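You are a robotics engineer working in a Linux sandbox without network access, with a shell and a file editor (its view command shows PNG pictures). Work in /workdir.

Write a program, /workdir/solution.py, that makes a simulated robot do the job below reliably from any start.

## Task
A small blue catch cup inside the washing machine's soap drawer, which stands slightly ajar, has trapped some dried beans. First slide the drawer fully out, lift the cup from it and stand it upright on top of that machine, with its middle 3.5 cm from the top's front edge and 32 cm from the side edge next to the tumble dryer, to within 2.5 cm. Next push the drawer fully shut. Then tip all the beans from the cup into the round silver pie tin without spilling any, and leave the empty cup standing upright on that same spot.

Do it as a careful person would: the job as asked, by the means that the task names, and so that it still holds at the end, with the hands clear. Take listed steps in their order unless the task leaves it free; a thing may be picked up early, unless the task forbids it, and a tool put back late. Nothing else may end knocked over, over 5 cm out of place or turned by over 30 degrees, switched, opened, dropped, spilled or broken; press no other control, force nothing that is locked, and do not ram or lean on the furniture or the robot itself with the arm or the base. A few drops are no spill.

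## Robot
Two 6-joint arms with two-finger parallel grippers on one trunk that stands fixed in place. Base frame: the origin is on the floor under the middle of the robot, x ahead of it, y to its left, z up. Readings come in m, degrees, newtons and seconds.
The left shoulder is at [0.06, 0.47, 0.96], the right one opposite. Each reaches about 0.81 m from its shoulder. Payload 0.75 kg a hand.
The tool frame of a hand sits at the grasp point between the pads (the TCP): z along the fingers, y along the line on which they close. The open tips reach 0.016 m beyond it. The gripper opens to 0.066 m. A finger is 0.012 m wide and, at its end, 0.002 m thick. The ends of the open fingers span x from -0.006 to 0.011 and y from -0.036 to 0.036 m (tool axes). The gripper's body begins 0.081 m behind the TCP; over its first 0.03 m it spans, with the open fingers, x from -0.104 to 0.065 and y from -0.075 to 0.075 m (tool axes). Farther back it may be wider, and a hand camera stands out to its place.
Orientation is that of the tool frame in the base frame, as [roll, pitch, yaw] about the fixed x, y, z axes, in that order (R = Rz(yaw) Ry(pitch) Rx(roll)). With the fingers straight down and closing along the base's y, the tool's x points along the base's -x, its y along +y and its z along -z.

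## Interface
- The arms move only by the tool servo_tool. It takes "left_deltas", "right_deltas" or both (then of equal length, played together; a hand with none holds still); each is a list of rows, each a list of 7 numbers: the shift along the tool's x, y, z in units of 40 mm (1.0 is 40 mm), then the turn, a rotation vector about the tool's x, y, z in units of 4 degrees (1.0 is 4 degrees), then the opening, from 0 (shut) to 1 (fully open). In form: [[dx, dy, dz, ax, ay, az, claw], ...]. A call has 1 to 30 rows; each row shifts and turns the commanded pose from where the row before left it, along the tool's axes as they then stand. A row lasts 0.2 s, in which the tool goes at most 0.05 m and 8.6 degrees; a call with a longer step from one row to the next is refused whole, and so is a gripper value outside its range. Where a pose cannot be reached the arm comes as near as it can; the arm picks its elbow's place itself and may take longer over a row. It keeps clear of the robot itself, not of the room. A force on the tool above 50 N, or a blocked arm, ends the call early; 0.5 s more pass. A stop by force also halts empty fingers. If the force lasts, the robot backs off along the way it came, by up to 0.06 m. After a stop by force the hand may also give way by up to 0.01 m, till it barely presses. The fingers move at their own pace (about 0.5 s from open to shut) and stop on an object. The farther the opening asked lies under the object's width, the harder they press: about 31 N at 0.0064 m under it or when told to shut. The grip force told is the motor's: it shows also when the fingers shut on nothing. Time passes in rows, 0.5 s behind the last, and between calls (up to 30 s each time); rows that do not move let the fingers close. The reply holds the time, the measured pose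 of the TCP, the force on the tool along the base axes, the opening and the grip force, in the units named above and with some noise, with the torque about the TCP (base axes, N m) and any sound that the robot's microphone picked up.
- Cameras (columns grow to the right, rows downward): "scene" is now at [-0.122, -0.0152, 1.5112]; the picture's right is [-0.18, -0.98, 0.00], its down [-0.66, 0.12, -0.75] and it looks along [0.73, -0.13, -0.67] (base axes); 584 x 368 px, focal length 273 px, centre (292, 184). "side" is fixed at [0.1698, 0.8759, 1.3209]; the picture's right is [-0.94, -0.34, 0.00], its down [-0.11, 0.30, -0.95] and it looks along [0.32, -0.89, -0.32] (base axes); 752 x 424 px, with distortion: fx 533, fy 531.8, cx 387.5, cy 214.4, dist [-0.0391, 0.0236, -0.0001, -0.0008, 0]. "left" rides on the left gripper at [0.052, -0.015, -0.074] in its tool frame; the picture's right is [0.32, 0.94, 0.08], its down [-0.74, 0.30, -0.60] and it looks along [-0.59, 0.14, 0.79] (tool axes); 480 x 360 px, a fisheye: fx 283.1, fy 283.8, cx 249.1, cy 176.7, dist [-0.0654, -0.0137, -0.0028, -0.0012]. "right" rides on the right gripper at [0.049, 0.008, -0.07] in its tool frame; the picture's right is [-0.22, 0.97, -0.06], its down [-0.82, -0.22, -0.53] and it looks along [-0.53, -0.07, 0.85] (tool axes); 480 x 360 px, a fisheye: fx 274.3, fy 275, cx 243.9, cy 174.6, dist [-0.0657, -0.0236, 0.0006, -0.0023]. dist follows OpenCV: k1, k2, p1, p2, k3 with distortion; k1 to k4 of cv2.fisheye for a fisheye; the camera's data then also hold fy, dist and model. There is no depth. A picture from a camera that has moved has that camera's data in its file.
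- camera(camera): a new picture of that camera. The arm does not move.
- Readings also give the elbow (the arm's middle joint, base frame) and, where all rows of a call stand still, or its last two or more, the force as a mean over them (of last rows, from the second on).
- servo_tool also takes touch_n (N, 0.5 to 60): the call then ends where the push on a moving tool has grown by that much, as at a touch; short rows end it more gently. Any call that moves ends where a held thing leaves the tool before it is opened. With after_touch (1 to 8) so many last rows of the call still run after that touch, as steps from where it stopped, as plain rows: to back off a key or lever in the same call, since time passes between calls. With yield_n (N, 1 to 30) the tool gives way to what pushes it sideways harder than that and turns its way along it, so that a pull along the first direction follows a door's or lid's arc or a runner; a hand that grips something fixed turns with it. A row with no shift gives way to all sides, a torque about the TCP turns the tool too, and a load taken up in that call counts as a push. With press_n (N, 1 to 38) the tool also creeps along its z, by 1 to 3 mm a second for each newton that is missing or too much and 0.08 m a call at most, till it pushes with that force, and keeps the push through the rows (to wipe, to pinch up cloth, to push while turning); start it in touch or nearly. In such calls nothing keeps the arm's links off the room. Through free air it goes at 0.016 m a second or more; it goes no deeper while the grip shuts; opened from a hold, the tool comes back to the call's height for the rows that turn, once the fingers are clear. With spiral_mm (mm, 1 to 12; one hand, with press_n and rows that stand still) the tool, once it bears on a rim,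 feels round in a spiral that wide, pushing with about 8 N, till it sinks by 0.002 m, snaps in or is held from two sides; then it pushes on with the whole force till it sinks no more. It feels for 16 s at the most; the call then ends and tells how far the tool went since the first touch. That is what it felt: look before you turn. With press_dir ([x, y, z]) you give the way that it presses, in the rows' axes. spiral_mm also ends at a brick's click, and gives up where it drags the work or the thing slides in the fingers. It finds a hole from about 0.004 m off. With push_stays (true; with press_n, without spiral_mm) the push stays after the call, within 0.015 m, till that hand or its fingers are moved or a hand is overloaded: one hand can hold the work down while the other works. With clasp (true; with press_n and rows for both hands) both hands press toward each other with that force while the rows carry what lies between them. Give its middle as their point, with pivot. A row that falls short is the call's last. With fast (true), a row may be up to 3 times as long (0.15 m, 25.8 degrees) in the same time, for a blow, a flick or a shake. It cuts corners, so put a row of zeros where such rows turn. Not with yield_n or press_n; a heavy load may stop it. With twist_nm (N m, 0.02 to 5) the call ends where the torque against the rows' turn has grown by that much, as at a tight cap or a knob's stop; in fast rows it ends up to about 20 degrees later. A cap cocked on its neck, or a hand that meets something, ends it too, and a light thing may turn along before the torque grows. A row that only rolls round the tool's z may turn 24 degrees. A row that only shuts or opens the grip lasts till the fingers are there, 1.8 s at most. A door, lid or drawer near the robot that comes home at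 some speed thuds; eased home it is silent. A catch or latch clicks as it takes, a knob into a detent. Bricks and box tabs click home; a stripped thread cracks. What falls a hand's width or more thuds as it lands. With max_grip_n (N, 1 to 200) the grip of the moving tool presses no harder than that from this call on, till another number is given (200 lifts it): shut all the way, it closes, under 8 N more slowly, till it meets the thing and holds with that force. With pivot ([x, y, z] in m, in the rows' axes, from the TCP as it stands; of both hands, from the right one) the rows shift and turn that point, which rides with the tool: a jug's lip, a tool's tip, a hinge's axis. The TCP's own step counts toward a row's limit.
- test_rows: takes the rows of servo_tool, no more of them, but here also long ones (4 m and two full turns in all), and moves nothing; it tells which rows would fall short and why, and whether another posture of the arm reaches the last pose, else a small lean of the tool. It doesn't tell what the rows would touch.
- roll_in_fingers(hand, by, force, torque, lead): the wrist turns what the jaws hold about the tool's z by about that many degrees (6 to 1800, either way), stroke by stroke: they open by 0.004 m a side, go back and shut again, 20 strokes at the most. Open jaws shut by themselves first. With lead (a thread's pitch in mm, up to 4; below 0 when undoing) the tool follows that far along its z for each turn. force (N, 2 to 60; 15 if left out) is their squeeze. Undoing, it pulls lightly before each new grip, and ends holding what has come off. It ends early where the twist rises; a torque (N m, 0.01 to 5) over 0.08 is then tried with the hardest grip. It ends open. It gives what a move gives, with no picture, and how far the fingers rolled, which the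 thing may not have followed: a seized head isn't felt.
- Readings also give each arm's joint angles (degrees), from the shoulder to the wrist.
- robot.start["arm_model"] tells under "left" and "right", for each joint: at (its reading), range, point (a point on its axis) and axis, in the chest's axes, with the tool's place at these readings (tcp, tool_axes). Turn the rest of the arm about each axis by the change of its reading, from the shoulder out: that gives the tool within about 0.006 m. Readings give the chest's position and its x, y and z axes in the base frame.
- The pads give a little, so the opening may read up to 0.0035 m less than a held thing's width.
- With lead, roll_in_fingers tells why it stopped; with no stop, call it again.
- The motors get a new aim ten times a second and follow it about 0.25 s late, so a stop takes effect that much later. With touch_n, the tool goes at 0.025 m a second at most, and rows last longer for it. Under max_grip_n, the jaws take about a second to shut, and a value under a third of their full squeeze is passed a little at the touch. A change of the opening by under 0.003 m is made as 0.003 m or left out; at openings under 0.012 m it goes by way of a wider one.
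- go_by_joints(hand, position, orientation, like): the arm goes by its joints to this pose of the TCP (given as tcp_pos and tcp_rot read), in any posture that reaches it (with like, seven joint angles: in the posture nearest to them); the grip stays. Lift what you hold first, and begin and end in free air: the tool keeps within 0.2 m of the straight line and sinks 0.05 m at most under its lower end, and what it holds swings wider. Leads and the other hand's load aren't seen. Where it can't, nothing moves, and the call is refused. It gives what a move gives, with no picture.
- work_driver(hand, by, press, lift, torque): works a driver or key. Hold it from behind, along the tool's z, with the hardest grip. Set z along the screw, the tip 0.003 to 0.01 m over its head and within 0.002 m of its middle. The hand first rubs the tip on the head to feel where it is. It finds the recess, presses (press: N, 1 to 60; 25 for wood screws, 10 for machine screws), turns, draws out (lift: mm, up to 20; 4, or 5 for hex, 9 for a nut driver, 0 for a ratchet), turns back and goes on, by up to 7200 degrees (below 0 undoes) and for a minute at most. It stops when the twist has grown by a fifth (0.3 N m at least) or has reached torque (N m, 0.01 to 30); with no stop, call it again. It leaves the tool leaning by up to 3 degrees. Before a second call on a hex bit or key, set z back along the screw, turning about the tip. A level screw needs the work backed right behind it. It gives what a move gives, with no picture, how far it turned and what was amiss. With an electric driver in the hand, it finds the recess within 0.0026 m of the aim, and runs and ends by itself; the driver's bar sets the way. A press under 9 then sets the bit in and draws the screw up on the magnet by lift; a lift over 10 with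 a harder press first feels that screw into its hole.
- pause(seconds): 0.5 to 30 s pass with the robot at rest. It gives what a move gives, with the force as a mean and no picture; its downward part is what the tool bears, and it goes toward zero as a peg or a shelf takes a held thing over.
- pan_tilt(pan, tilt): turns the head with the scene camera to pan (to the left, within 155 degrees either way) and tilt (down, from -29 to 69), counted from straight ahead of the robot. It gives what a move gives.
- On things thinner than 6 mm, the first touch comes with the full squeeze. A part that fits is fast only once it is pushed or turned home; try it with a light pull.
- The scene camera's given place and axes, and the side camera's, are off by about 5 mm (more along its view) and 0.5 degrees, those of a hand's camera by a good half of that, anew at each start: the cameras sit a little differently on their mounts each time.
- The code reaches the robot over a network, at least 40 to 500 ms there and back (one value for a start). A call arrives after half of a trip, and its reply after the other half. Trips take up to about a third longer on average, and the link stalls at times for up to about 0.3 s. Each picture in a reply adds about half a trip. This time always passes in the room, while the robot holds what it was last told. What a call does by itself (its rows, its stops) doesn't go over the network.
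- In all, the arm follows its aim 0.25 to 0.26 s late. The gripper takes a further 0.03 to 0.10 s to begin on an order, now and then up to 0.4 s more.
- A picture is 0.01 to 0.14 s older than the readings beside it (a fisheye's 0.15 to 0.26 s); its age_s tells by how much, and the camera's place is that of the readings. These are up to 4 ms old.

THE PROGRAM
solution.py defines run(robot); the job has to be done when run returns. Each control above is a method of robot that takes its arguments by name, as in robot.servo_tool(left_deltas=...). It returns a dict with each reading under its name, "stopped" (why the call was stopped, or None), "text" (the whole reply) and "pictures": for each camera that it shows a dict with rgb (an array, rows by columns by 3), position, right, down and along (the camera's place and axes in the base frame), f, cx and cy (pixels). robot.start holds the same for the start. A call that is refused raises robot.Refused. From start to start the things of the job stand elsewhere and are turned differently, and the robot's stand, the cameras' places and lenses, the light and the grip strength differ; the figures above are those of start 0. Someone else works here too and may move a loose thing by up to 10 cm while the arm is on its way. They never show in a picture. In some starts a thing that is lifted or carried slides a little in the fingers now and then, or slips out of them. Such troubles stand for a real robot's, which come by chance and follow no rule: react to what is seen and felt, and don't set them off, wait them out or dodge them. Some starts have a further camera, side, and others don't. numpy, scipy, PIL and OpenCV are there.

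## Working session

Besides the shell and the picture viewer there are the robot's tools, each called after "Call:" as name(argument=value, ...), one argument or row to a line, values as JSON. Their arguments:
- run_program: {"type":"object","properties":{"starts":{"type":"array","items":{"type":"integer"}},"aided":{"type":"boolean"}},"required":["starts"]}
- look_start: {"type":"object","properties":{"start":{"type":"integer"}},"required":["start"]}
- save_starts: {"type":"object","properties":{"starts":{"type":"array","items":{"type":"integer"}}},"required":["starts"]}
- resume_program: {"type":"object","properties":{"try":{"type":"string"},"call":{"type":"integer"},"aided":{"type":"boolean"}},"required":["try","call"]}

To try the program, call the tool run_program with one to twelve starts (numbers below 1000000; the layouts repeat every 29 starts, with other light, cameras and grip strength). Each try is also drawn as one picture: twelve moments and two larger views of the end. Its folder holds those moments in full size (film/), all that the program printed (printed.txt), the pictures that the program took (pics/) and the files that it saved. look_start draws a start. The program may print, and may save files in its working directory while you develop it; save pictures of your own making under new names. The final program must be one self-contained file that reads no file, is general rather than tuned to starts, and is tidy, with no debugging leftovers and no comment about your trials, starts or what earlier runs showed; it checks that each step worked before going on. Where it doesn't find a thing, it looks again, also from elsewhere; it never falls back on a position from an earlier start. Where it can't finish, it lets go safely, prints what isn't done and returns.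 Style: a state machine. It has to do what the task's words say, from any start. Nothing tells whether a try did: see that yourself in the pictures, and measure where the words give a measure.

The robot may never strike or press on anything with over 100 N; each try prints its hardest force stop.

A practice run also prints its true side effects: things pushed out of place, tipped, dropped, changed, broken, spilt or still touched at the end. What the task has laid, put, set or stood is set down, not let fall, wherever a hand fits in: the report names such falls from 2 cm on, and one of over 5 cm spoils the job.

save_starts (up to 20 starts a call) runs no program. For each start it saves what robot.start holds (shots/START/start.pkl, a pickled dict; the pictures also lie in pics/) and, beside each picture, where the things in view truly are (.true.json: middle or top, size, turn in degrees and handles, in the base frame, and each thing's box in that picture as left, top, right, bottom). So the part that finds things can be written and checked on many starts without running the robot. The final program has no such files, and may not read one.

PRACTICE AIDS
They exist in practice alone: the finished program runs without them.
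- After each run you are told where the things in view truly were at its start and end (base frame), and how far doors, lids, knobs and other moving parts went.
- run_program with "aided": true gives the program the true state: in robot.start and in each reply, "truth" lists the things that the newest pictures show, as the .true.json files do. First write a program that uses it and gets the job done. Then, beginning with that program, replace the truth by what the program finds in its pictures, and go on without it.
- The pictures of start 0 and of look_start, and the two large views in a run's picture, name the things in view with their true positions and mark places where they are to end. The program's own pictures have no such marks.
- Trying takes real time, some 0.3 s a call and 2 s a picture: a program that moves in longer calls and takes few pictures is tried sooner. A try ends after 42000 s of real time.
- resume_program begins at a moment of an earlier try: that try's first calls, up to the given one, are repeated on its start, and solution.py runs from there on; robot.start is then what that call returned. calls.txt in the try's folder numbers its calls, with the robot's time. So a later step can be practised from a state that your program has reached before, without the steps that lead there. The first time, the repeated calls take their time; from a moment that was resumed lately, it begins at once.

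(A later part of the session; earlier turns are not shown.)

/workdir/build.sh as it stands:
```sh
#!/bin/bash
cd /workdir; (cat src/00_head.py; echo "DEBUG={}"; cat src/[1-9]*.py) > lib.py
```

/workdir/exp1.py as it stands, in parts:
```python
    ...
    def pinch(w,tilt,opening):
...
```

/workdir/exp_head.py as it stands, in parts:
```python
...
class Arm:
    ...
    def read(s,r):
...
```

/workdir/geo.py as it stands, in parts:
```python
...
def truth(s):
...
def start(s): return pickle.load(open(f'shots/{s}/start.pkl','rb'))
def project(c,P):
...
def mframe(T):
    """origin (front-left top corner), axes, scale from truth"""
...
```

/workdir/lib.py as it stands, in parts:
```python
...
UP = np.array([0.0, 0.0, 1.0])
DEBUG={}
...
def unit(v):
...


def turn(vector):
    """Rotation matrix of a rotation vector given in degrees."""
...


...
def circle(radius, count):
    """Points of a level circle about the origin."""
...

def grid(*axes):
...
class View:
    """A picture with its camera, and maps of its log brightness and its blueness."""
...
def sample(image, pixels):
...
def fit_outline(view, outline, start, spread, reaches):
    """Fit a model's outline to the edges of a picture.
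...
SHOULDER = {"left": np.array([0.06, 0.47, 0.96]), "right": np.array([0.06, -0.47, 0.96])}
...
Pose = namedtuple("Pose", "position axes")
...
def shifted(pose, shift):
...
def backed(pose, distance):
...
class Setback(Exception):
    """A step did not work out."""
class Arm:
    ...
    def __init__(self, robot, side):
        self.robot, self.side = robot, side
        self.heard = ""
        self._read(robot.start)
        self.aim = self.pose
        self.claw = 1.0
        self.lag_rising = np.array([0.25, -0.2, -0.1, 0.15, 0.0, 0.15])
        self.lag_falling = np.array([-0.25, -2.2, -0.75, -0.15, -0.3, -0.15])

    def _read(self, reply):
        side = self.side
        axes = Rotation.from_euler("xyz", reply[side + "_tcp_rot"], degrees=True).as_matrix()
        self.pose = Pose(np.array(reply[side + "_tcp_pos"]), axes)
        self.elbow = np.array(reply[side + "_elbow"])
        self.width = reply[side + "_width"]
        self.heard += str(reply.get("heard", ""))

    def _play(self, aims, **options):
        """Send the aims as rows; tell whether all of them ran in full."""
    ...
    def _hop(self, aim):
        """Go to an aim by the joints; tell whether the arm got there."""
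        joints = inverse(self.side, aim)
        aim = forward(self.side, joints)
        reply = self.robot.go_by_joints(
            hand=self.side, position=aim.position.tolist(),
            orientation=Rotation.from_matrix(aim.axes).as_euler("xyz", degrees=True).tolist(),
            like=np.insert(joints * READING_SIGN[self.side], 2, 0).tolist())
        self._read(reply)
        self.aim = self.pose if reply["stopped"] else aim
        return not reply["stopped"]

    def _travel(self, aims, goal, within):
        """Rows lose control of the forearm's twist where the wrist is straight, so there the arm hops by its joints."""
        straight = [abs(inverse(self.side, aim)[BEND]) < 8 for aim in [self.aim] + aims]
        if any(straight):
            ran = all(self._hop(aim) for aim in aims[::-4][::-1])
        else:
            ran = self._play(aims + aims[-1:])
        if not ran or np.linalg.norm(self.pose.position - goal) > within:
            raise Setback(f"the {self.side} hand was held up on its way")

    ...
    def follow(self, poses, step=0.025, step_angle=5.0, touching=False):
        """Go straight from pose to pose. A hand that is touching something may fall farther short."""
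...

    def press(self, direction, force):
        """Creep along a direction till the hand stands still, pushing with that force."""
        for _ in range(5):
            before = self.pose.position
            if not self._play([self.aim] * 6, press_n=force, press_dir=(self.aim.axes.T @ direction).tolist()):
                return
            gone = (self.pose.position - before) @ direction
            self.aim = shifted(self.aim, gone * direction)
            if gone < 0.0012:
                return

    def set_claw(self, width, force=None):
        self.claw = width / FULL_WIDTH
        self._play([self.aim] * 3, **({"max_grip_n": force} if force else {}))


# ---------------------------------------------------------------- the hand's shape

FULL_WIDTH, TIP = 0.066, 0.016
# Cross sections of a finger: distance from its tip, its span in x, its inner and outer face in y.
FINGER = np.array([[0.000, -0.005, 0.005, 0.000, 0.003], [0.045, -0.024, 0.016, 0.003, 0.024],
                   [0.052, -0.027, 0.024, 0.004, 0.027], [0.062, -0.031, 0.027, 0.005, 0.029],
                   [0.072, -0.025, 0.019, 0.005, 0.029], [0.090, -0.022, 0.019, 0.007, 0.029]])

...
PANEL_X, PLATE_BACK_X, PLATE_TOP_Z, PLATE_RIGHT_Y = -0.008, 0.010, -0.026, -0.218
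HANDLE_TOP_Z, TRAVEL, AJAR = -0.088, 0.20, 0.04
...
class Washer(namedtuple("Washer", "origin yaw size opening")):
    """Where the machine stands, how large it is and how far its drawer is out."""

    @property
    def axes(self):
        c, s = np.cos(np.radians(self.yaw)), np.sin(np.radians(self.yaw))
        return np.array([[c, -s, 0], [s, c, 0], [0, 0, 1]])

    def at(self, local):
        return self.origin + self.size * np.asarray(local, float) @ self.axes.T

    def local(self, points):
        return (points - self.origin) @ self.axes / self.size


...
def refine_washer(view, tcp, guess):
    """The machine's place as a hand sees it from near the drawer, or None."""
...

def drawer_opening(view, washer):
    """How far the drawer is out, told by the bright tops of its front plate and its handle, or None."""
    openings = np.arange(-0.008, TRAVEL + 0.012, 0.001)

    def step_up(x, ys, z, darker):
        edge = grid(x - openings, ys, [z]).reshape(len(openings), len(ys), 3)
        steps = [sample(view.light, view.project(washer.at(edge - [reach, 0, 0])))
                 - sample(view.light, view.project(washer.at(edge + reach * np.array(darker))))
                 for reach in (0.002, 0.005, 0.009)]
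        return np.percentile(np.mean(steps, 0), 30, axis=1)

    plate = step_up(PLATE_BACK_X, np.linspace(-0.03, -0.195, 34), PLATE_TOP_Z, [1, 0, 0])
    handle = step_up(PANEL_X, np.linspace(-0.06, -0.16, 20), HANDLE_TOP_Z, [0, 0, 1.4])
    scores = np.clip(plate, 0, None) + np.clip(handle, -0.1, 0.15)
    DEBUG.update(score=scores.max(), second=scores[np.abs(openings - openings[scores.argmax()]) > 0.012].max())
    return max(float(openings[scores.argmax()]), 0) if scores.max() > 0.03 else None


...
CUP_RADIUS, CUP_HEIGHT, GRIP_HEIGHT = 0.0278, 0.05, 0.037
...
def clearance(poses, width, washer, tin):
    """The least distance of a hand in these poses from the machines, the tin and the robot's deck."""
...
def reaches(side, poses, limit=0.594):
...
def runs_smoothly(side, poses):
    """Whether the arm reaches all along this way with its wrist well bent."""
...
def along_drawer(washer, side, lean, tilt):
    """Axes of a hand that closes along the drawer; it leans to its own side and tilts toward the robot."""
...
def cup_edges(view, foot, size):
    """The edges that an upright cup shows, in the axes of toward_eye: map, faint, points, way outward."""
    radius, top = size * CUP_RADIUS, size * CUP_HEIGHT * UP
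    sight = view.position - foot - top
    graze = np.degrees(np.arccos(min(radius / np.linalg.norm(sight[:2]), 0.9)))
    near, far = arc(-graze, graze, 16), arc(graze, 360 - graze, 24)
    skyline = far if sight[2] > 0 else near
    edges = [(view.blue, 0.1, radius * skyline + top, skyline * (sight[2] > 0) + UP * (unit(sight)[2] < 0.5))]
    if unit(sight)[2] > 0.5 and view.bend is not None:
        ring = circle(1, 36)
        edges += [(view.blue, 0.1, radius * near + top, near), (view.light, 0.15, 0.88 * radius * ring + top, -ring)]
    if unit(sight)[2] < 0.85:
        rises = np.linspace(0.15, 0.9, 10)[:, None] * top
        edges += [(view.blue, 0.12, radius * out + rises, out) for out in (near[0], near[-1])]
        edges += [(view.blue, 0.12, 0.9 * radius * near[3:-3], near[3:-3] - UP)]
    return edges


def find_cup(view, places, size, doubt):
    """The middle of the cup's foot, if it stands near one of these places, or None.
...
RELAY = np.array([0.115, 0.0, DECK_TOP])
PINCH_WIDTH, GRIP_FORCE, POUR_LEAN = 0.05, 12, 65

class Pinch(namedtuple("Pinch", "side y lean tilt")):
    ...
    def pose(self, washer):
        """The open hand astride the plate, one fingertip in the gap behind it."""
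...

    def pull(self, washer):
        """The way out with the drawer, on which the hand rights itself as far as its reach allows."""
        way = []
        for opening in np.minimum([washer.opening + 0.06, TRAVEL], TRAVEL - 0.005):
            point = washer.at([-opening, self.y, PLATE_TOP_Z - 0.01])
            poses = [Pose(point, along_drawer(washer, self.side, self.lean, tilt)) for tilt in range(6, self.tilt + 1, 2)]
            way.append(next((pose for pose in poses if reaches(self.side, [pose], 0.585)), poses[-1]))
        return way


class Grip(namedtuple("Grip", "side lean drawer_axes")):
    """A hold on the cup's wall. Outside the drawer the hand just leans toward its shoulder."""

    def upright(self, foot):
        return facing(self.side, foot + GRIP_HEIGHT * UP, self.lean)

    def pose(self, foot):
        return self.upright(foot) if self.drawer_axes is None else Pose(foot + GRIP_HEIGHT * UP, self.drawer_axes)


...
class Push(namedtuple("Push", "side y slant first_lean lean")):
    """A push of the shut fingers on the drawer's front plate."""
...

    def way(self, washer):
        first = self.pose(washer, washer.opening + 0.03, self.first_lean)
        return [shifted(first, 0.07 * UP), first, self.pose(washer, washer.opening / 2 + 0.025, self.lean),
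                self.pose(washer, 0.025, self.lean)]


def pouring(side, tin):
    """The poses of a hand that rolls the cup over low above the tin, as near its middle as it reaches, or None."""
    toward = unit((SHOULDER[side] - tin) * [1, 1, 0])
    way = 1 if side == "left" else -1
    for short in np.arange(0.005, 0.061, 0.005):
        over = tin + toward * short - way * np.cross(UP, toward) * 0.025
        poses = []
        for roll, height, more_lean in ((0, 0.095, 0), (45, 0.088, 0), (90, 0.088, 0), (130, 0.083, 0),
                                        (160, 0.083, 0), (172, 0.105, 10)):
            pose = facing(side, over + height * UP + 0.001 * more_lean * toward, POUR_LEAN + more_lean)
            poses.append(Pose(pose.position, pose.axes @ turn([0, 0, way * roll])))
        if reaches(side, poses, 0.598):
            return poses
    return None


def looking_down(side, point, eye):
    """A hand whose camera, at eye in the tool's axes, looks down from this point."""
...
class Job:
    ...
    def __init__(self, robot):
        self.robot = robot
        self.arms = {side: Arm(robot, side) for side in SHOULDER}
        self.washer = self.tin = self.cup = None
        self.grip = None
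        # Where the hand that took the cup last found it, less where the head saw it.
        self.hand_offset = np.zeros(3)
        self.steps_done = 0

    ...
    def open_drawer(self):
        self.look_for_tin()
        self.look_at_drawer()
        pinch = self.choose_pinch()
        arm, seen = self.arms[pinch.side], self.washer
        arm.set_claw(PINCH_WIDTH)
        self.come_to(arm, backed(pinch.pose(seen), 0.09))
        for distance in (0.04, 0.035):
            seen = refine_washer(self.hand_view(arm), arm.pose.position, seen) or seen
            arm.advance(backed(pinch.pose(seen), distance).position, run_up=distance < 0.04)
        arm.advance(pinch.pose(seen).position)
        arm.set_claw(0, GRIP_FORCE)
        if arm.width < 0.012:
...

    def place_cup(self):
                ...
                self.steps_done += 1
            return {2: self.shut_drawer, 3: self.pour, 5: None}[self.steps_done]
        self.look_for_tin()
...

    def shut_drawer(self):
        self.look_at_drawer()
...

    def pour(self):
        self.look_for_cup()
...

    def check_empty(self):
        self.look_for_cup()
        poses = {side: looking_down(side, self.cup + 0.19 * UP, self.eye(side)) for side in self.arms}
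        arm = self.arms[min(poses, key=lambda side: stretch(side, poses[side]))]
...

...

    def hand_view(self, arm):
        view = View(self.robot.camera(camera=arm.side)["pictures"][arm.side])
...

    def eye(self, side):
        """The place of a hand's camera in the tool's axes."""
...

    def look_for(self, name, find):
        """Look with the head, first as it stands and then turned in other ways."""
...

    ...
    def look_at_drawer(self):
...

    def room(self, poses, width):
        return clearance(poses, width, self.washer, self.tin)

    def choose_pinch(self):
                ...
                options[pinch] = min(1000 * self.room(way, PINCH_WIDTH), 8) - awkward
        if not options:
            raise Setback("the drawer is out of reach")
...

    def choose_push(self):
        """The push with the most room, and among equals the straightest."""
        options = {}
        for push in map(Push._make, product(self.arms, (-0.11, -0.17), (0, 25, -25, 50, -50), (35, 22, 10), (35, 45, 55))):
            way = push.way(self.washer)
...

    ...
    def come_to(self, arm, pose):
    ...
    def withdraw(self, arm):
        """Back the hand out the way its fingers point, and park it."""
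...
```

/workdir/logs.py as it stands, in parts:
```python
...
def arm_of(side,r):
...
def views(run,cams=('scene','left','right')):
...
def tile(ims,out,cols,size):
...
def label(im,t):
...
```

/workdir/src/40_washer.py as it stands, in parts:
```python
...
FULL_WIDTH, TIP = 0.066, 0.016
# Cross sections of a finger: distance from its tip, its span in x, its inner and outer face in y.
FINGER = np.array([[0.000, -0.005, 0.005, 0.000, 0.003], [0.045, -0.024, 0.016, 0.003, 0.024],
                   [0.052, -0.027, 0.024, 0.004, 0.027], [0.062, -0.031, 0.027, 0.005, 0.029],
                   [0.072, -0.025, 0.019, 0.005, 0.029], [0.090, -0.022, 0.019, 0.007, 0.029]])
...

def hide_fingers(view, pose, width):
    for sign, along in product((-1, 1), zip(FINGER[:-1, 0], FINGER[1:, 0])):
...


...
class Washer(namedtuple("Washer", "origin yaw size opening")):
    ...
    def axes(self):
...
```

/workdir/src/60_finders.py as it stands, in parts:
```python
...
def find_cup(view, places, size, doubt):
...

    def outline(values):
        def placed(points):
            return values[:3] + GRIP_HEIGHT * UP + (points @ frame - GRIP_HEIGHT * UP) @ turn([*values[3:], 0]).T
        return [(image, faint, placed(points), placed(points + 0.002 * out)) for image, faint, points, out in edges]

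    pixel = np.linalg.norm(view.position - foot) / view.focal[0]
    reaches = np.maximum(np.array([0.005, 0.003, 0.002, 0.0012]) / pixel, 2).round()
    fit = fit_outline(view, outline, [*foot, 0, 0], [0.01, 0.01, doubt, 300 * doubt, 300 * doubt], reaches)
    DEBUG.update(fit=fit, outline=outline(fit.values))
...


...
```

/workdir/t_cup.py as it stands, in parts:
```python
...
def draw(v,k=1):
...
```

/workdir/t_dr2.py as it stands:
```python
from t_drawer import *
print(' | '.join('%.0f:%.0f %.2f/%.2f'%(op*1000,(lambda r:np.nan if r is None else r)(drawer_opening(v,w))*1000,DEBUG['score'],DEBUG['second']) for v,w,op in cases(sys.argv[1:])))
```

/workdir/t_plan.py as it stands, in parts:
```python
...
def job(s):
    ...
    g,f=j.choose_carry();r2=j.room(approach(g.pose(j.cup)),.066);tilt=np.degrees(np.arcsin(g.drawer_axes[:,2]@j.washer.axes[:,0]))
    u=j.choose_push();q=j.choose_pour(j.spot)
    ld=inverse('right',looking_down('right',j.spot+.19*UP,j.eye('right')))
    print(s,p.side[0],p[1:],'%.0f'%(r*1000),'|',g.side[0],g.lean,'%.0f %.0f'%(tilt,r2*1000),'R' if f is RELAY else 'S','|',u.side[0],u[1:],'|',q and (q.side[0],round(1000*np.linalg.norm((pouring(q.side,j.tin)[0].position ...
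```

View /workdir/v/a.png

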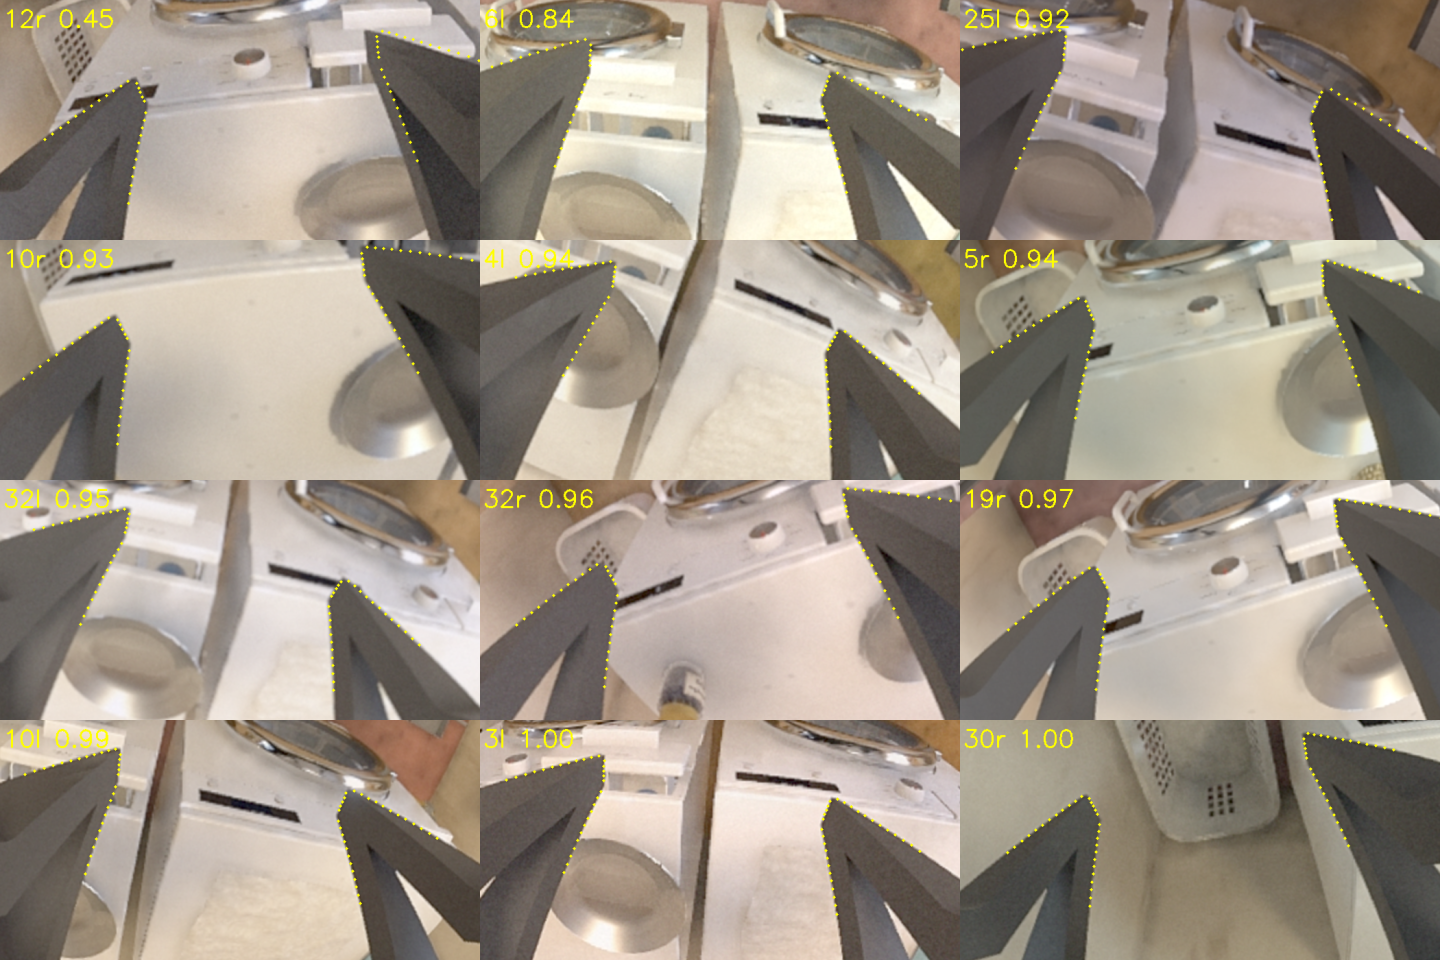

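```bash
cd /workdir
python - <<'E'
from t_plan import *
for s in range(29):
    j=job(s);w=j.washer;T=geo.truth(s);out=[]
    for n,t in T.items():
        if 'centre' in t and 'moves' not in t and n not in('pie tin','humidity cup'):
            c=w.local(np.array(t['centre']))
            if c[2]>-.01 and -.1<c[0]<.6 and -.7<c[1]<.4:out.append('%s(%d,%d h%d r%d)'%(n[:14],c[0]*100,c[1]*100,(t['foot_top_z'][1]-w.origin[2])*100,max(t['size'][:2])*50))
    print(s,'tin',(w.local(j.tin)[:2]*100).round(),' '.join(out))
E
cat > t_spot.py <<'E'
from logs import *
import geo,sys
for run in sys.argv[1:]:
    L=pickle.load(open(f'runs/{run}/log.pkl','rb'));N=pickle.load(open(f'runs/{run}/notes.pkl','rb'));T={};out=[]
    for i,(n,kw,r) in enumerate(L,1):
        for t in r.get('truth') or []:T[t['name']]=t
        for m in N:
            if m[0]==i and m[1]=='look_for_cup':
                w=Washer(*m[5]);o,R,k=geo.mframe(T);e=w.local(m[3])*w.size;t=(np.array(T['humidity cup']['centre'])-o)@R
                if e[0]>-.02 and e[2]>-.02:out.append('est %d,%d true %d,%d'%(*((e[:2]-[.035,-.32])*1000).round(),*((t[:2]-[.035,-.32])*1000).round()))
    print(run,'k %.3f/%.3f'%(w.size,k),' | '.join(out))
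E
python t_spot.py 013_start2 013_start27 013_start4 012_start4 012_start8 012_start16
```

```text
0 tin [ 19. -11.] 
1 tin [ 18. -10.] 
2 tin [ 22. -14.] 
3 tin [ 15. -10.] 
4 tin [  9. -10.] 
5 tin [  8. -11.] 
6 tin [ 13. -12.] 
7 tin [ 19. -12.] 
8 tin [ 9. -9.] 
9 tin [ 20. -13.] 
10 tin [ 18. -12.] 
11 tin [ 10. -12.] 
12 tin [ 18. -14.] drink bottle c(7,-53 h16 r1)
13 tin [ 10. -14.] 
14 tin [ 16. -12.] 
15 tin [ 24. -16.] 
16 tin [ 10. -10.] 
17 tin [ 17. -13.] 
18 tin [ 13. -13.] 
19 tin [ 11. -13.] 
20 tin [ 16. -12.] 
21 tin [ 10. -13.] 
22 tin [ 12. -11.] 
23 tin [ 18. -15.] 
24 tin [ 11. -13.] preserving jar(22,-44 h12 r4)
25 tin [10. -9.] 
26 tin [ 19. -15.] preserving jar(13,-50 h16 r4)
27 tin [ 23. -16.] 
28 tin [ 12. -10.] 
013_start2 k 1.016/1.019 est -15,2 true -15,4 | est 1,-3 true 0,1 | est 1,-3 true 0,1 | est -5,2 true -5,5 | est -4,1 true -5,5
013_start27 k 1.002/1.000 est -6,1 true 1,6 | est 4,-7 true 11,-1 | est 0,0 true 6,6 | est 0,0 true 6,6
013_start4 k 0.972/0.976 est -12,1 true -2,0
012_start4 k 0.972/0.976 est -9,7 true 0,3 | est -10,7 true 0,3 | est 119,237 true 127,232 | est 106,227 true 120,222 | est 107,222 true 113,220 | est 85,231 true 113,219
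012_start8 k 1.005/1.000 est -14,-4 true -15,0 | est -9,-6 true -11,-3 | est -9,-6 true -11,-2 | est 22,227 true 2,222 | est 22,227 true 2,222 | est 21,227 true 2,223 | est 21,226 true 2,223 | est 21,226 true 2,223 | est 21,227 true 2,223 | est 21,227 true 2,223 | est 21,227 true 2,223 | est 21,227 true 2,223 | est 21,227 true 2,223 | est 22,226 true 2,223
012_start16 k 0.984/0.979 est 9,5 true 11,5 | est 9,5 true 11,4 | est -3,8 true 0,8 | est -3,8 true 0,8 | est -3,8 true 0,8 | est -3,8 true 0,8 | est -3,8 true 0,8 | est -3,8 true 0,8 | est -3,8 true 0,8 | est -3,8 true 0,8 | est -3,8 true 0,8 | est -3,8 true 0,8 | est -3,8 true 0,8
```

```bash
cd /workdir && cat > t_spot2.py <<'E'
from logs import *
from t_cup import draw
import geo,sys
ims=[]
for run in sys.argv[1:]:
    N=pickle.load(open(f'runs/{run}/notes.pkl','rb'))
    for v in views(run,('scene',)):
        m=[m for m in N if m[0]==v.i and m[1]=='look_for_cup']
        if not m:continue
        w=Washer(*m[0][5]);e=w.local(m[0][3])
        if not(e[0]>-.02 and e[2]>-.02):continue
        a=np.arange(-.03,.031,.005);DEBUG.clear();r=find_cup(v,m[0][3]*[1,1,0]+grid(a,a,[w.origin[2]]),w.size,.001)
        k=10;im=draw(v,k)
        for p in v.project(w.at(grid([0],np.arange(-.6,0,.005),[0,-.025]))):cv2.circle(im,tuple(((p+.5)*k-.5).round().astype(int).tolist()),2,(255,0,0),-1)
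        c=(v.project(r)*k).astype(int);ims.append(label(im[c[1]-240:c[1]+200,c[0]-220:c[0]+220],run));print(run,v.T['humidity cup']['size'],w.size,DEBUG['fit'].support);break
tile(ims,'v/a.png',3,(440,440))
E
python t_spot2.py 013_start2 013_start27 013_start4 012_start8 012_start16
```

```text
013_start2 [0.057, 0.054, 0.051] 1.0159372908620719 [0.8 1.  0.  0. ]
013_start27 [0.056, 0.053, 0.05] 1.0019574399033089 [0.8 1.  0.  0. ]
013_start4 [0.055, 0.052, 0.049] 0.972297857151 [0.8 1.  0.  0. ]
012_start8 [0.056, 0.053, 0.05] 1.0046636059857288 [0.9 1.  0.2 0. ]
012_start16 [0.055, 0.052, 0.049] 0.9839649485332368 [0.9 1.  0.4 0. ]
```

View /workdir/v/a.png

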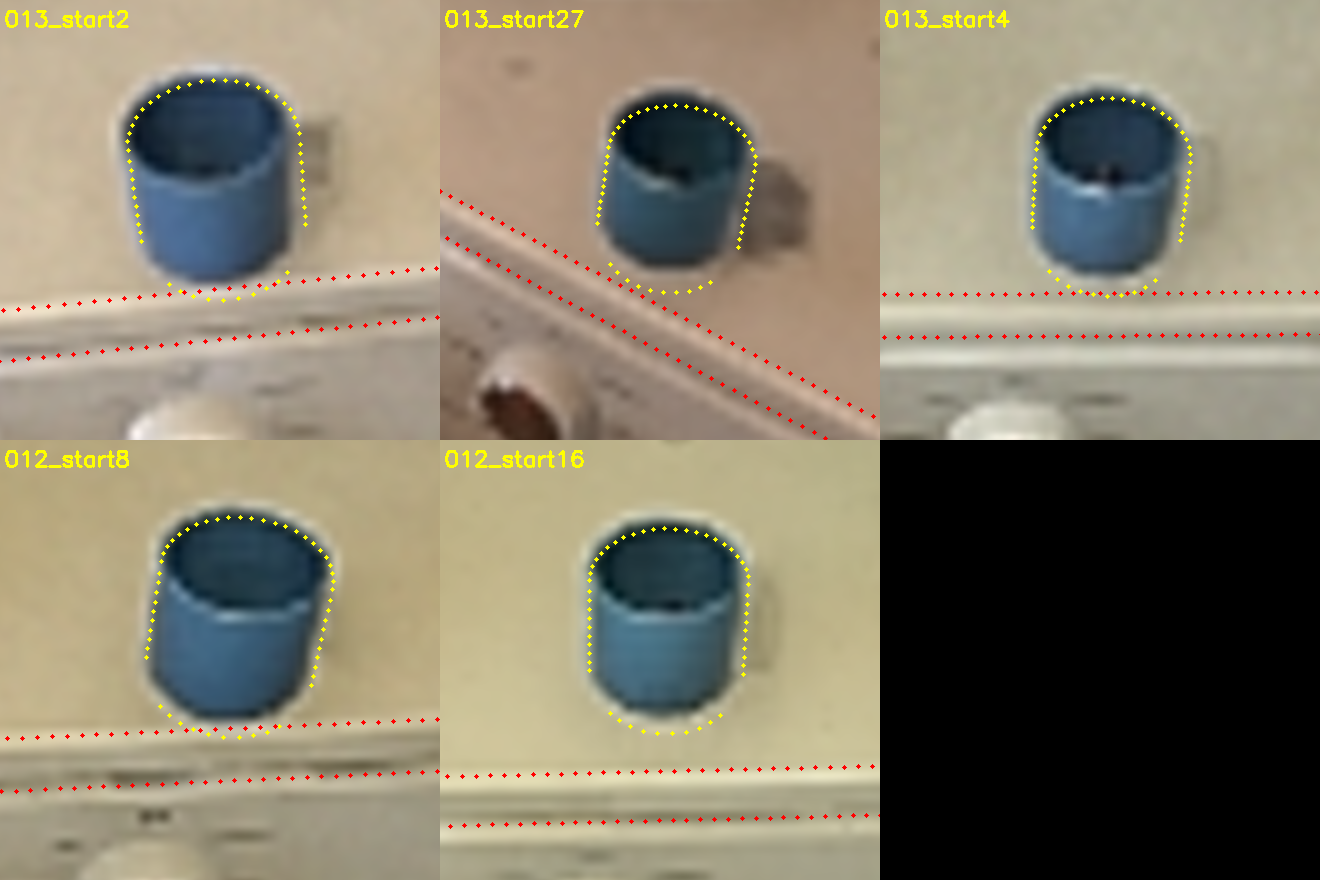

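```bash
cd /workdir && cp -r src src_bak4 && python - <<'E'
import re
def sub(f,a,b,n=1):
    s=open(f).read();assert a in s,(f,a);open(f,'w').write(s.replace(a,b,n))
F='src/60_finders.py'
sub(F,'''    def outline(values):
        def placed(points):
            return values[:3] + GRIP_HEIGHT * UP + (points @ frame - GRIP_HEIGHT * UP) @ turn([*values[3:], 0]).T
''','''    def outline(values):
        def placed(points):
            swollen = points + values[5] * (points - CUP_HEIGHT / 2 * UP) / CUP_RADIUS
            return values[:3] + GRIP_HEIGHT * UP + (swollen @ frame - GRIP_HEIGHT * UP) @ turn([*values[3:5], 0]).T
''')
sub(F,"[*foot, 0, 0], [0.01, 0.01, doubt, 300 * doubt, 300 * doubt], reaches)","[*foot, 0, 0, -pixel], [0.01, 0.01, doubt, 300 * doubt, 300 * doubt, pixel], reaches)")
F='src/40_washer.py'
sub(F,"[[0.000, -0.005, 0.005, 0.000, 0.003], [0.045, -0.024, 0.016, 0.003, 0.024],","[[0.000, -0.001, 0.0095, 0.000, 0.002], [0.045, -0.0163, 0.0167, 0.004, 0.025],")
sub(F,'''def hide_fingers(''','''def finger_edges(width):
    """The outline of the fingers' ends as the hand's camera sees it: points and their neighbours on the finger."""
    edges = []
    for sign in (-1, 1):
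        along = np.linspace(0, 0.028, 15)
        low, high, inner = (np.interp(along, FINGER[:, 0], column) for column in FINGER.T[1:4])
        far, near = (np.stack([x, sign * (width / 2 + y), TIP - along], 1) for x, y in ((low, inner), (high, 0.555 * along)))
        end = np.linspace(far[0], near[0], 7)[1:-1]
        edges += [(far[1:], far[1:] + [0.001, 0, 0]), (near[1:], near[1:] - [0.001, 0, 0]), (end, end + [0, sign * 0.001, 0])]
    return edges


def mounting_error(view, pose, width):
    """How far the given place of a hand's camera is off, in the tool's axes, told by the fingers; or None."""
    edges = finger_edges(width)
    steps = np.arange(-0.009, 0.0091, 0.0015)
    shifts = grid(steps, steps, steps)
    edge, beside = (view.project(pose.position + (np.concatenate(points) + shifts[:, None]) @ pose.axes.T)
                    for points in zip(*edges))
    across = 3.5 * unit(beside - edge)
    scores = np.clip(sample(view.light, edge - across) - sample(view.light, edge + across), 0, 0.6).mean(1)

    def outline(shift):
        return [(view.light, 0.25, *(pose.position + (points + shift) @ pose.axes.T for points in pair)) for pair in edges]

    fit = fit_outline(view, outline, shifts[scores.argmax()], [0.003] * 3, [4, 3, 2])
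    DEBUG.update(fit=fit)
    return fit.values if fit.support.mean() > 0.75 else None


def hide_fingers(''')
E
./build.sh; cat > t_mount.py <<'E'
from logs import *
import geo,sys
np.set_printoptions(precision=1,suppress=True,linewidth=200)
S=[]
for s in range(40):
    st=geo.start(s)
    for c in SHOULDER:
        a=arm_of(c,st);mounting_error(View(st['pictures'][c]),a.pose,a.width);S.append(DEBUG['fit'].support.mean())
print(np.sort(S)[:12]*100)
for run in sys.argv[1:]:
    L=pickle.load(open(f'runs/{run}/log.pkl','rb'));out=[]
    for n,kw,r in L:
        if 'left_tcp_pos' in r:last=r
        if n=='camera' and kw['camera'] in SHOULDER:
            c=kw['camera'];a=arm_of(c,last);e=mounting_error(View(r['pictures'][c]),a.pose,a.width);out.append(c[0]+('-' if e is None else str(e*1000)))
    print(run,*out)
E
python t_mount.py 013_start27 013_start4; sed -i 's/;print(run,v.T.*$/;o,R,k=geo.mframe(v.T);print(run,((w.local(r)*w.size-(foot(v,"humidity cup")-o)@R)*1000).round(),DEBUG["fit"].support,DEBUG["fit"].values[5]);break/' t_spot2.py; python t_spot2.py 013_start2 013_start27 013_start4 012_start8 012_start16
```

```text
[67.9 77.4 79.3 80.7 81.4 83.1 83.8 85.  86.  87.4 88.6 88.6]
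013_start27 l- l[-5.2 -1.7  2.9] l[-5.2 -1.5  3.3] l[-5.6 -1.   3.6] l[-5.5 -1.2  3.5] l[-5.2 -1.1  3.9] r[ 2.8 -0.1  1.4] r[2.9 0.  0.8] r[2.9 0.1 1. ] r[ 3.6 -0.2  0.5] r- r[2.8 0.1 1.2] r-
013_start4 l[ 0.9 -1.8 -3.6] l[ 0.8 -1.7 -3.6] l[ 0.8 -1.4 -3.6] l- l- r[ 0.9  5.  -3.5] r[ 0.8  4.7 -3.2]
013_start2 [ 6. -1.  0.] [1. 1. 1. 1.] -0.0030514382202079513
013_start27 [ 1. -0.  0.] [1. 1. 1. 1.] -0.004323781564256276
013_start4 [-3.  2.  0.] [1. 1. 1. 1.] -0.0035686872498868344
012_start8 [ 7. -4.  0.] [1. 1. 1. 1.] -0.0027440974076102342
012_start16 [3. 2. 0.] [1. 1. 1. 1.] -0.0032542613657397293
```

View /workdir/v/a.png

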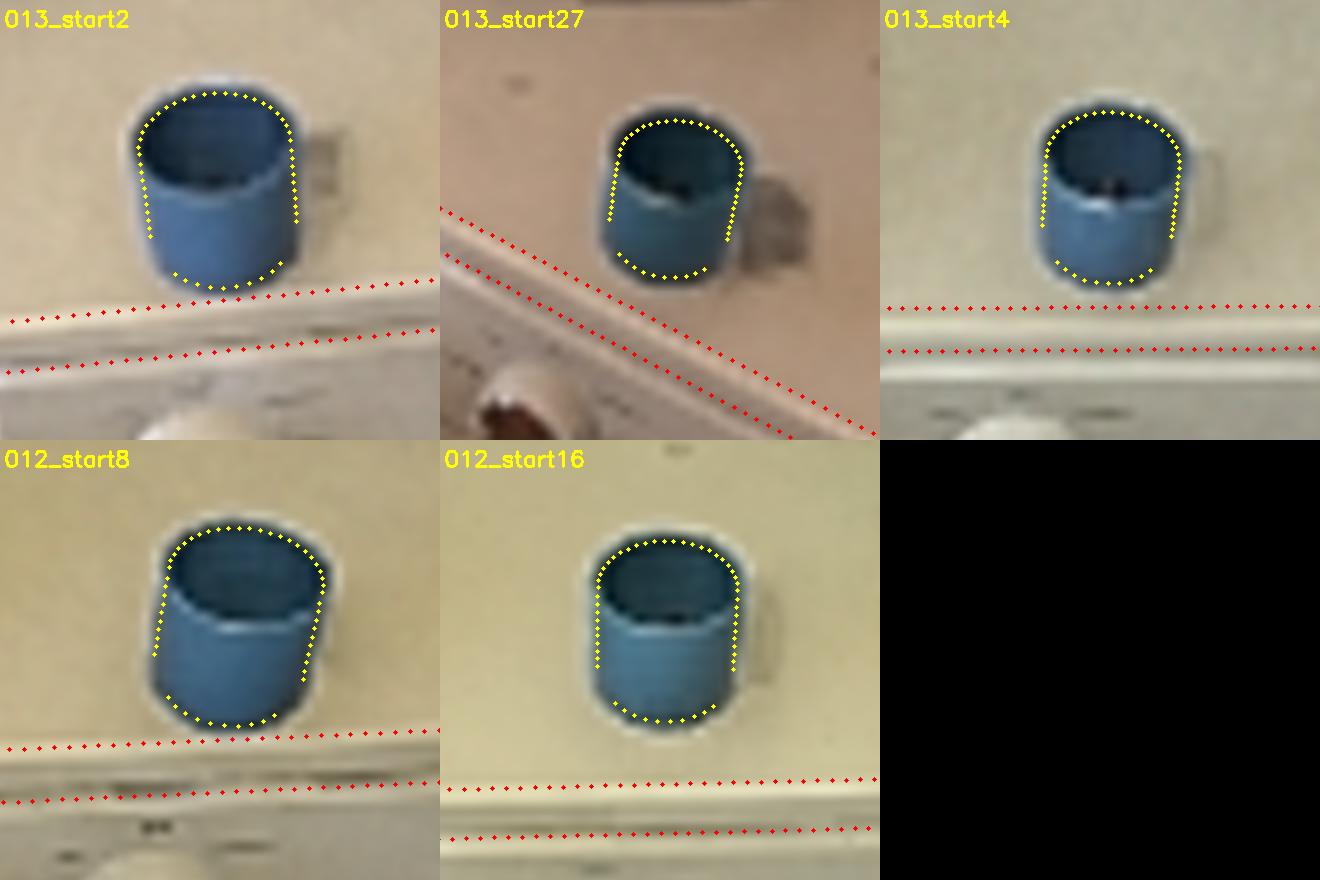

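```bash
cd /workdir && cat > ed.py <<'E'
def sub(f,a,b,n=1):
    import glob
    f=glob.glob(f'/workdir/src/{f}*')[0]
    s=open(f).read();assert a in s,(f,a);open(f,'w').write(s.replace(a,b,n))
def between(f,a,b,new):
    import glob
    f=glob.glob(f'/workdir/src/{f}*')[0]
    s=open(f).read();i=s.index(a);j=s.index(b,i) if b else len(s);open(f,'w').write(s[:i]+new+s[j:])
E
python - <<'E'
from ed import *
sub('60',"0.9 * radius * near[3:-3]","radius * near[3:-3]")
between('40','def drawer_opening',None,'''def drawer_opening(view, washer):
    """How far the drawer is out, told by the dark gap behind its front plate: 0 with no gap, None if hidden."""
    openings = np.arange(PLATE_BACK_X, TRAVEL + 0.012, 0.001)
    ys = np.linspace(-0.03, -0.195, 34)
    edge = grid(PLATE_BACK_X - openings, ys, [PLATE_TOP_Z]).reshape(len(openings), len(ys), 3)

    def behind(image, distance):
        return sample(image, view.project(washer.at(edge + [distance, 0, 0])))

    if behind(view.usable, 0).mean() < 0.95:
        return None
    steps = np.mean([behind(view.light, -reach) - behind(view.light, reach) for reach in (0.002, 0.005, 0.009)], 0)
    scores = np.percentile(steps, 30, axis=1)
    DEBUG.update(score=scores.max(), second=scores[np.abs(openings - openings[scores.argmax()]) > 0.012].max())
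    return float(openings[scores.argmax()]) if scores.max() > 0.17 else 0.0

''')
# Arm
sub('30','''        self.aim = self.pose
        self.claw = 1.0
''','''        self.aim = self.pose
        self.aim_known = True
        self.claw = 1.0
        self.eye = (robot.start["pictures"][side]["position"] - self.pose.position) @ self.pose.axes
        self.eye_error = mounting_error(View(robot.start["pictures"][side]), self.pose, self.width)
''')
sub('30','''        self.aim = self.pose if reply["stopped"] else aim
''','''        self.aim, self.aim_known = self.pose if reply["stopped"] else aim, True
''')
sub('30','''        """Rows lose control of the forearm's twist where the wrist is straight, so there the arm hops by its joints."""
''','''        """Rows need a known aim to count from and a bent wrist to steer by; else the arm hops by its joints."""
''')
sub('30',"if any(straight):","if any(straight) or not self.aim_known:")
between('30','    def press(','    def set_claw','''    def press(self, direction, force):
        """Creep along a direction, pushing with that force, till the hand stands still or something clicks."""
        self.aim_known = False
        for _ in range(5):
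            before, clicks = self.pose.position, self.clicks
            if not self._play([self.aim] * 6, press_n=force, press_dir=(self.aim.axes.T @ direction).tolist()):
                return
            gone = (self.pose.position - before) @ direction
            self.aim = shifted(self.aim, gone * direction)
            if gone < 0.0012 or self.clicks > clicks:
                return

    def view(self):
        """A new picture from the hand's camera, its place set right by the fingers, and these left out."""
        view = View(self.robot.camera(camera=self.side)["pictures"][self.side])
        if self.eye_error is None:
            self.eye_error = mounting_error(view, self.pose, self.width)
        if self.eye_error is not None:
            view.position -= self.pose.axes @ self.eye_error
        hide_fingers(view, self.pose, self.width)
        return view

''')
sub('30','self.heard = ""','self.clicks = 0')
sub('30','self.heard += str(reply.get("heard", ""))','self.clicks += "click" in str(reply.get("heard"))')
# job
between('70','    def pull(self, washer):','class Grip','''    def holding(self, washer, opening):
        """The hand on the plate of a drawer that is so far out, as upright as its reach allows."""
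        point = washer.at([-opening, self.y, PLATE_TOP_Z - 0.01])
        poses = [Pose(point, along_drawer(washer, self.side, self.lean, tilt)) for tilt in range(6, self.tilt + 1, 2)]
        return next((pose for pose in poses if reaches(self.side, [pose], 0.585)), poses[-1])

    def pull(self, washer):
        return [self.holding(washer, min(opening, TRAVEL - 0.005)) for opening in (washer.opening + 0.06, TRAVEL)]


''')
sub('70','''        return self.upright(foot) if self.drawer_axes is None else Pose(foot + GRIP_HEIGHT * UP, self.drawer_axes)
''','''        if self.drawer_axes is None:
            return self.upright(foot)
        closing = self.drawer_axes[:, 1]
        toward_rim = 0.7 * (CUP_HEIGHT - GRIP_HEIGHT) * closing[2] * closing
        return Pose(foot + GRIP_HEIGHT * UP + toward_rim, self.drawer_axes)
''')
between('70','    def way(self, washer):','def pouring','''    def way(self, washer):
        first = self.pose(washer, max(washer.opening, AJAR) + 0.03, self.first_lean)
        return [shifted(first, 0.07 * UP), first, self.pose(washer, 0.025, self.lean)]


''')
sub('70','PINCH_WIDTH, GRIP_FORCE, POUR_LEAN = 0.05, 12, 65','PINCH_WIDTH, GRIP_FORCE, POUR_LEAN, PART_WAY = 0.05, 12, 65, 0.12')
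sub('70','''        self.grip = None
        # Where''','''        self.grip = self.pinch = None
        # The machine as the hand that pulled the drawer saw and felt it.
        self.felt = None
        self.pushes = 0
        # Where''')
sub('70',"refine_washer(self.hand_view(arm),","refine_washer(arm.view(),")
sub('70','''        arm.set_claw(PINCH_WIDTH)
        self.withdraw(arm)
''','''        slip = (seen.local(arm.pose.position)[0] + TRAVEL) * at_stop
        self.pinch, self.felt = pinch, seen._replace(origin=seen.at([slip, 0, 0]))
        arm.set_claw(PINCH_WIDTH)
        self.withdraw(arm)
''')
sub('70',"{2: self.shut_drawer,","{2: self.ease_drawer,")
between('70','    def shut_drawer(self):','    def pour(self):','''    def ease_drawer(self):
        """Start the drawer with the open hand astride its front, as the deck may leave no room before it."""
        opening = self.look_at_drawer()
        if opening < PART_WAY + 0.03:
            return self.shut_drawer
        arm = self.arms[self.pinch.side]
        first, last, clear = (self.pinch.holding(self.felt, out) for out in (opening, PART_WAY - 0.017, PART_WAY))
        arm.set_claw(PINCH_WIDTH)
        self.come_to(arm, backed(first, 0.08))
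        arm.follow([first], 0.012)
        arm.follow([last, clear], 0.01, touching=True)
        self.withdraw(arm)
        return self.ease_drawer

    def shut_drawer(self):
        self.look_at_drawer()
        push, inward = self.choose_push(), self.washer.axes[:, 0]
        arm, way = self.arms[push.side], push.way(self.washer)
        arm.set_claw(0, GRIP_FORCE)
        self.come_to(arm, way[0])
        arm.follow(way[1:2], 0.015)
        arm.follow(way[2:], 0.008, 3.0, touching=True)
        for force in (12, 22, 34):
            if not self.latched:
                arm.press(inward, force)
        self.pushes += 1
        arm.follow([shifted(way[2], 0.015 * UP - 0.03 * inward)], touching=True)
        self.withdraw(arm)
        if self.look_at_drawer() > 0 or not (self.latched or self.pushes > 1):
            raise Setback("the drawer is not fully shut")
        self.steps_done = 3
        return self.pour

''')
sub('70',"looking_down(side, self.cup + 0.19 * UP, self.eye(side)) for side in self.arms}","looking_down(side, self.cup + 0.19 * UP, arm.eye) for side, arm in self.arms.items()}")
sub('70',"self.hand_view(arm)","arm.view()",9)
between('70','    def hand_view(','    def look_for(self','')
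sub('70','''    def room(self''','''    @property
    def latched(self):
        return any(arm.clicks for arm in self.arms.values())

    def room(self''')
between('70','        for push in map(','        if not options','''        for push in map(Push._make, product(self.arms, (-0.11, -0.17, -0.05), (0, 25, -25), (35, 22, 10), (35, 45, 55))):
            way = push.way(self.washer)
            shut, beyond = (push.pose(self.washer, opening, push.lean) for opening in (0.005, -0.015))
            if runs_smoothly(push.side, way + [beyond]):
                room = min(self.room(way[:2], 0), clearance([shut], 0, self.washer._replace(opening=-0.02), self.tin))
                awkward = 0.08 * abs(push.slant) + 0.02 * abs(push.lean - push.first_lean) + 10 * abs(push.y + 0.11)
                options[push] = min(1000 * room, 12) - awkward
''')
E
./build.sh; sed -i "s/j.eye('right')/j.arms['right'].eye/; s/    u=j.choose_push();/    j.washer=j.washer._replace(opening=.125);u=j.choose_push();r3=j.room(u.way(j.washer)[:2],0);j.cup=RELAY;g2=j.choose_carry()[0];j.washer=j.washer._replace(opening=0);/; s/u.side\[0\],u\[1:\],/g2[:2],u.side[0],u[1:],round(r3*1000),/" t_plan.py; python t_plan.py | cut -d'|' -f2,3; python t_dr2.py 011_start1 011_start10 012_start4 012_start8 012_start16 012_start27 013_start2 013_start27 013_start4
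```

```text
 l 0 -0 10 R | ('right', 15) l (-0.11, 0, 35, 35) 26 
 l 0 -0 10 R | ('right', 15) l (-0.11, 0, 35, 35) 27 
 l 0 -0 10 R | ('left', 30) l (-0.11, 0, 35, 35) 15 
 l 0 -0 10 R | ('right', 15) l (-0.11, 0, 35, 35) 12 
 l 0 6 8 R | ('right', 15) r (-0.11, 0, 22, 55) 15 
 l 5 6 8 R | ('right', 15) l (-0.11, 0, 35, 55) 14 
 l 0 -0 10 R | ('right', 30) l (-0.11, 0, 35, 35) 27 
 r 5 0 9 S | ('right', 15) l (-0.11, 0, 35, 35) 27 
 r 0 6 12 S | ('right', 15) r (-0.11, 0, 35, 55) 27 
 l 0 -0 10 R | ('right', 15) l (-0.11, 0, 35, 35) 15 
 r 0 0 13 S | ('right', 15) l (-0.11, 0, 22, 35) 28 
 l 0 -0 10 R | ('right', 15) l (-0.11, 0, 35, 45) 25 
 r 5 6 8 S | ('right', 15) l (-0.11, 0, 35, 35) 24 
 l 0 -0 10 R | ('right', 15) l (-0.11, 0, 35, 35) 27 
 l 0 -0 10 R | ('right', 15) l (-0.11, 0, 35, 35) 27 
 l 0 -0 10 R | ('right', 15) l (-0.11, 0, 22, 35) 29 
 l 0 -0 10 R | ('right', 15) l (-0.11, 0, 35, 45) 27 
 l 0 -0 10 R | ('right', 15) l (-0.11, 0, 35, 35) 14 
 l 0 -0 10 R | ('right', 15) l (-0.11, 0, 35, 35) 27 
 r 5 0 9 S | ('right', 15) l (-0.11, 0, 35, 35) 27 
 l 0 -0 10 R | ('right', 15) l (-0.11, 0, 35, 35) 27 
 r 0 0 13 S | ('right', 15) l (-0.11, 0, 35, 45) 21 
 l 0 -0 10 R | ('right', 15) l (-0.11, 0, 22, 35) 26 
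 r 0 0 13 S | ('right', 15) r (-0.11, 0, 35, 35) 27 
 r 5 6 8 S | ('right', 15) l (-0.11, 0, 35, 35) 13 
 l 0 -0 10 R | ('right', 15) l (-0.11, 0, 35, 45) 26 
 r 0 0 13 S | ('right', 15) l (-0.11, 0, 22, 35) 27 
 l 0 12 8 R | ('right', 15) l (-0.11, 0, 22, 45) 29 
 r 5 12 8 S | ('right', 15) l (-0.11, 0, 35, 35) 27 
40:37 0.63/0.05 | 200:198 0.35/0.09 | -0:0 0.06/0.01 | 40:35 0.61/0.02 | 200:18 0.25/0.20 | -0:0 0.09/0.00 | 40:42 0.62/0.04 | 200:202 0.25/0.08 | -0:0 0.07/0.01 | 40:36 0.83/0.04 | 200:24 0.28/0.23 | -0:0 0.12/0.01 | 40:35 0.79/0.07 | 200:198 0.34/0.18 | -0:0 0.11/0.01 | 40:38 0.62/0.07 | 104:103 0.49/0.00 | 115:114 0.47/0.02 | 122:121 0.39/0.03 | 126:124 0.46/0.06 | 40:36 0.73/0.05 | 200:198 0.32/0.07 | -0:0 0.10/0.02 | 40:38 0.62/0.07 | 200:198 0.50/0.04 | 3:0 0.08/0.01 | -0:0 0.05/0.03 | 40:42 0.62/0.04 | 200:203 0.27/0.08
```

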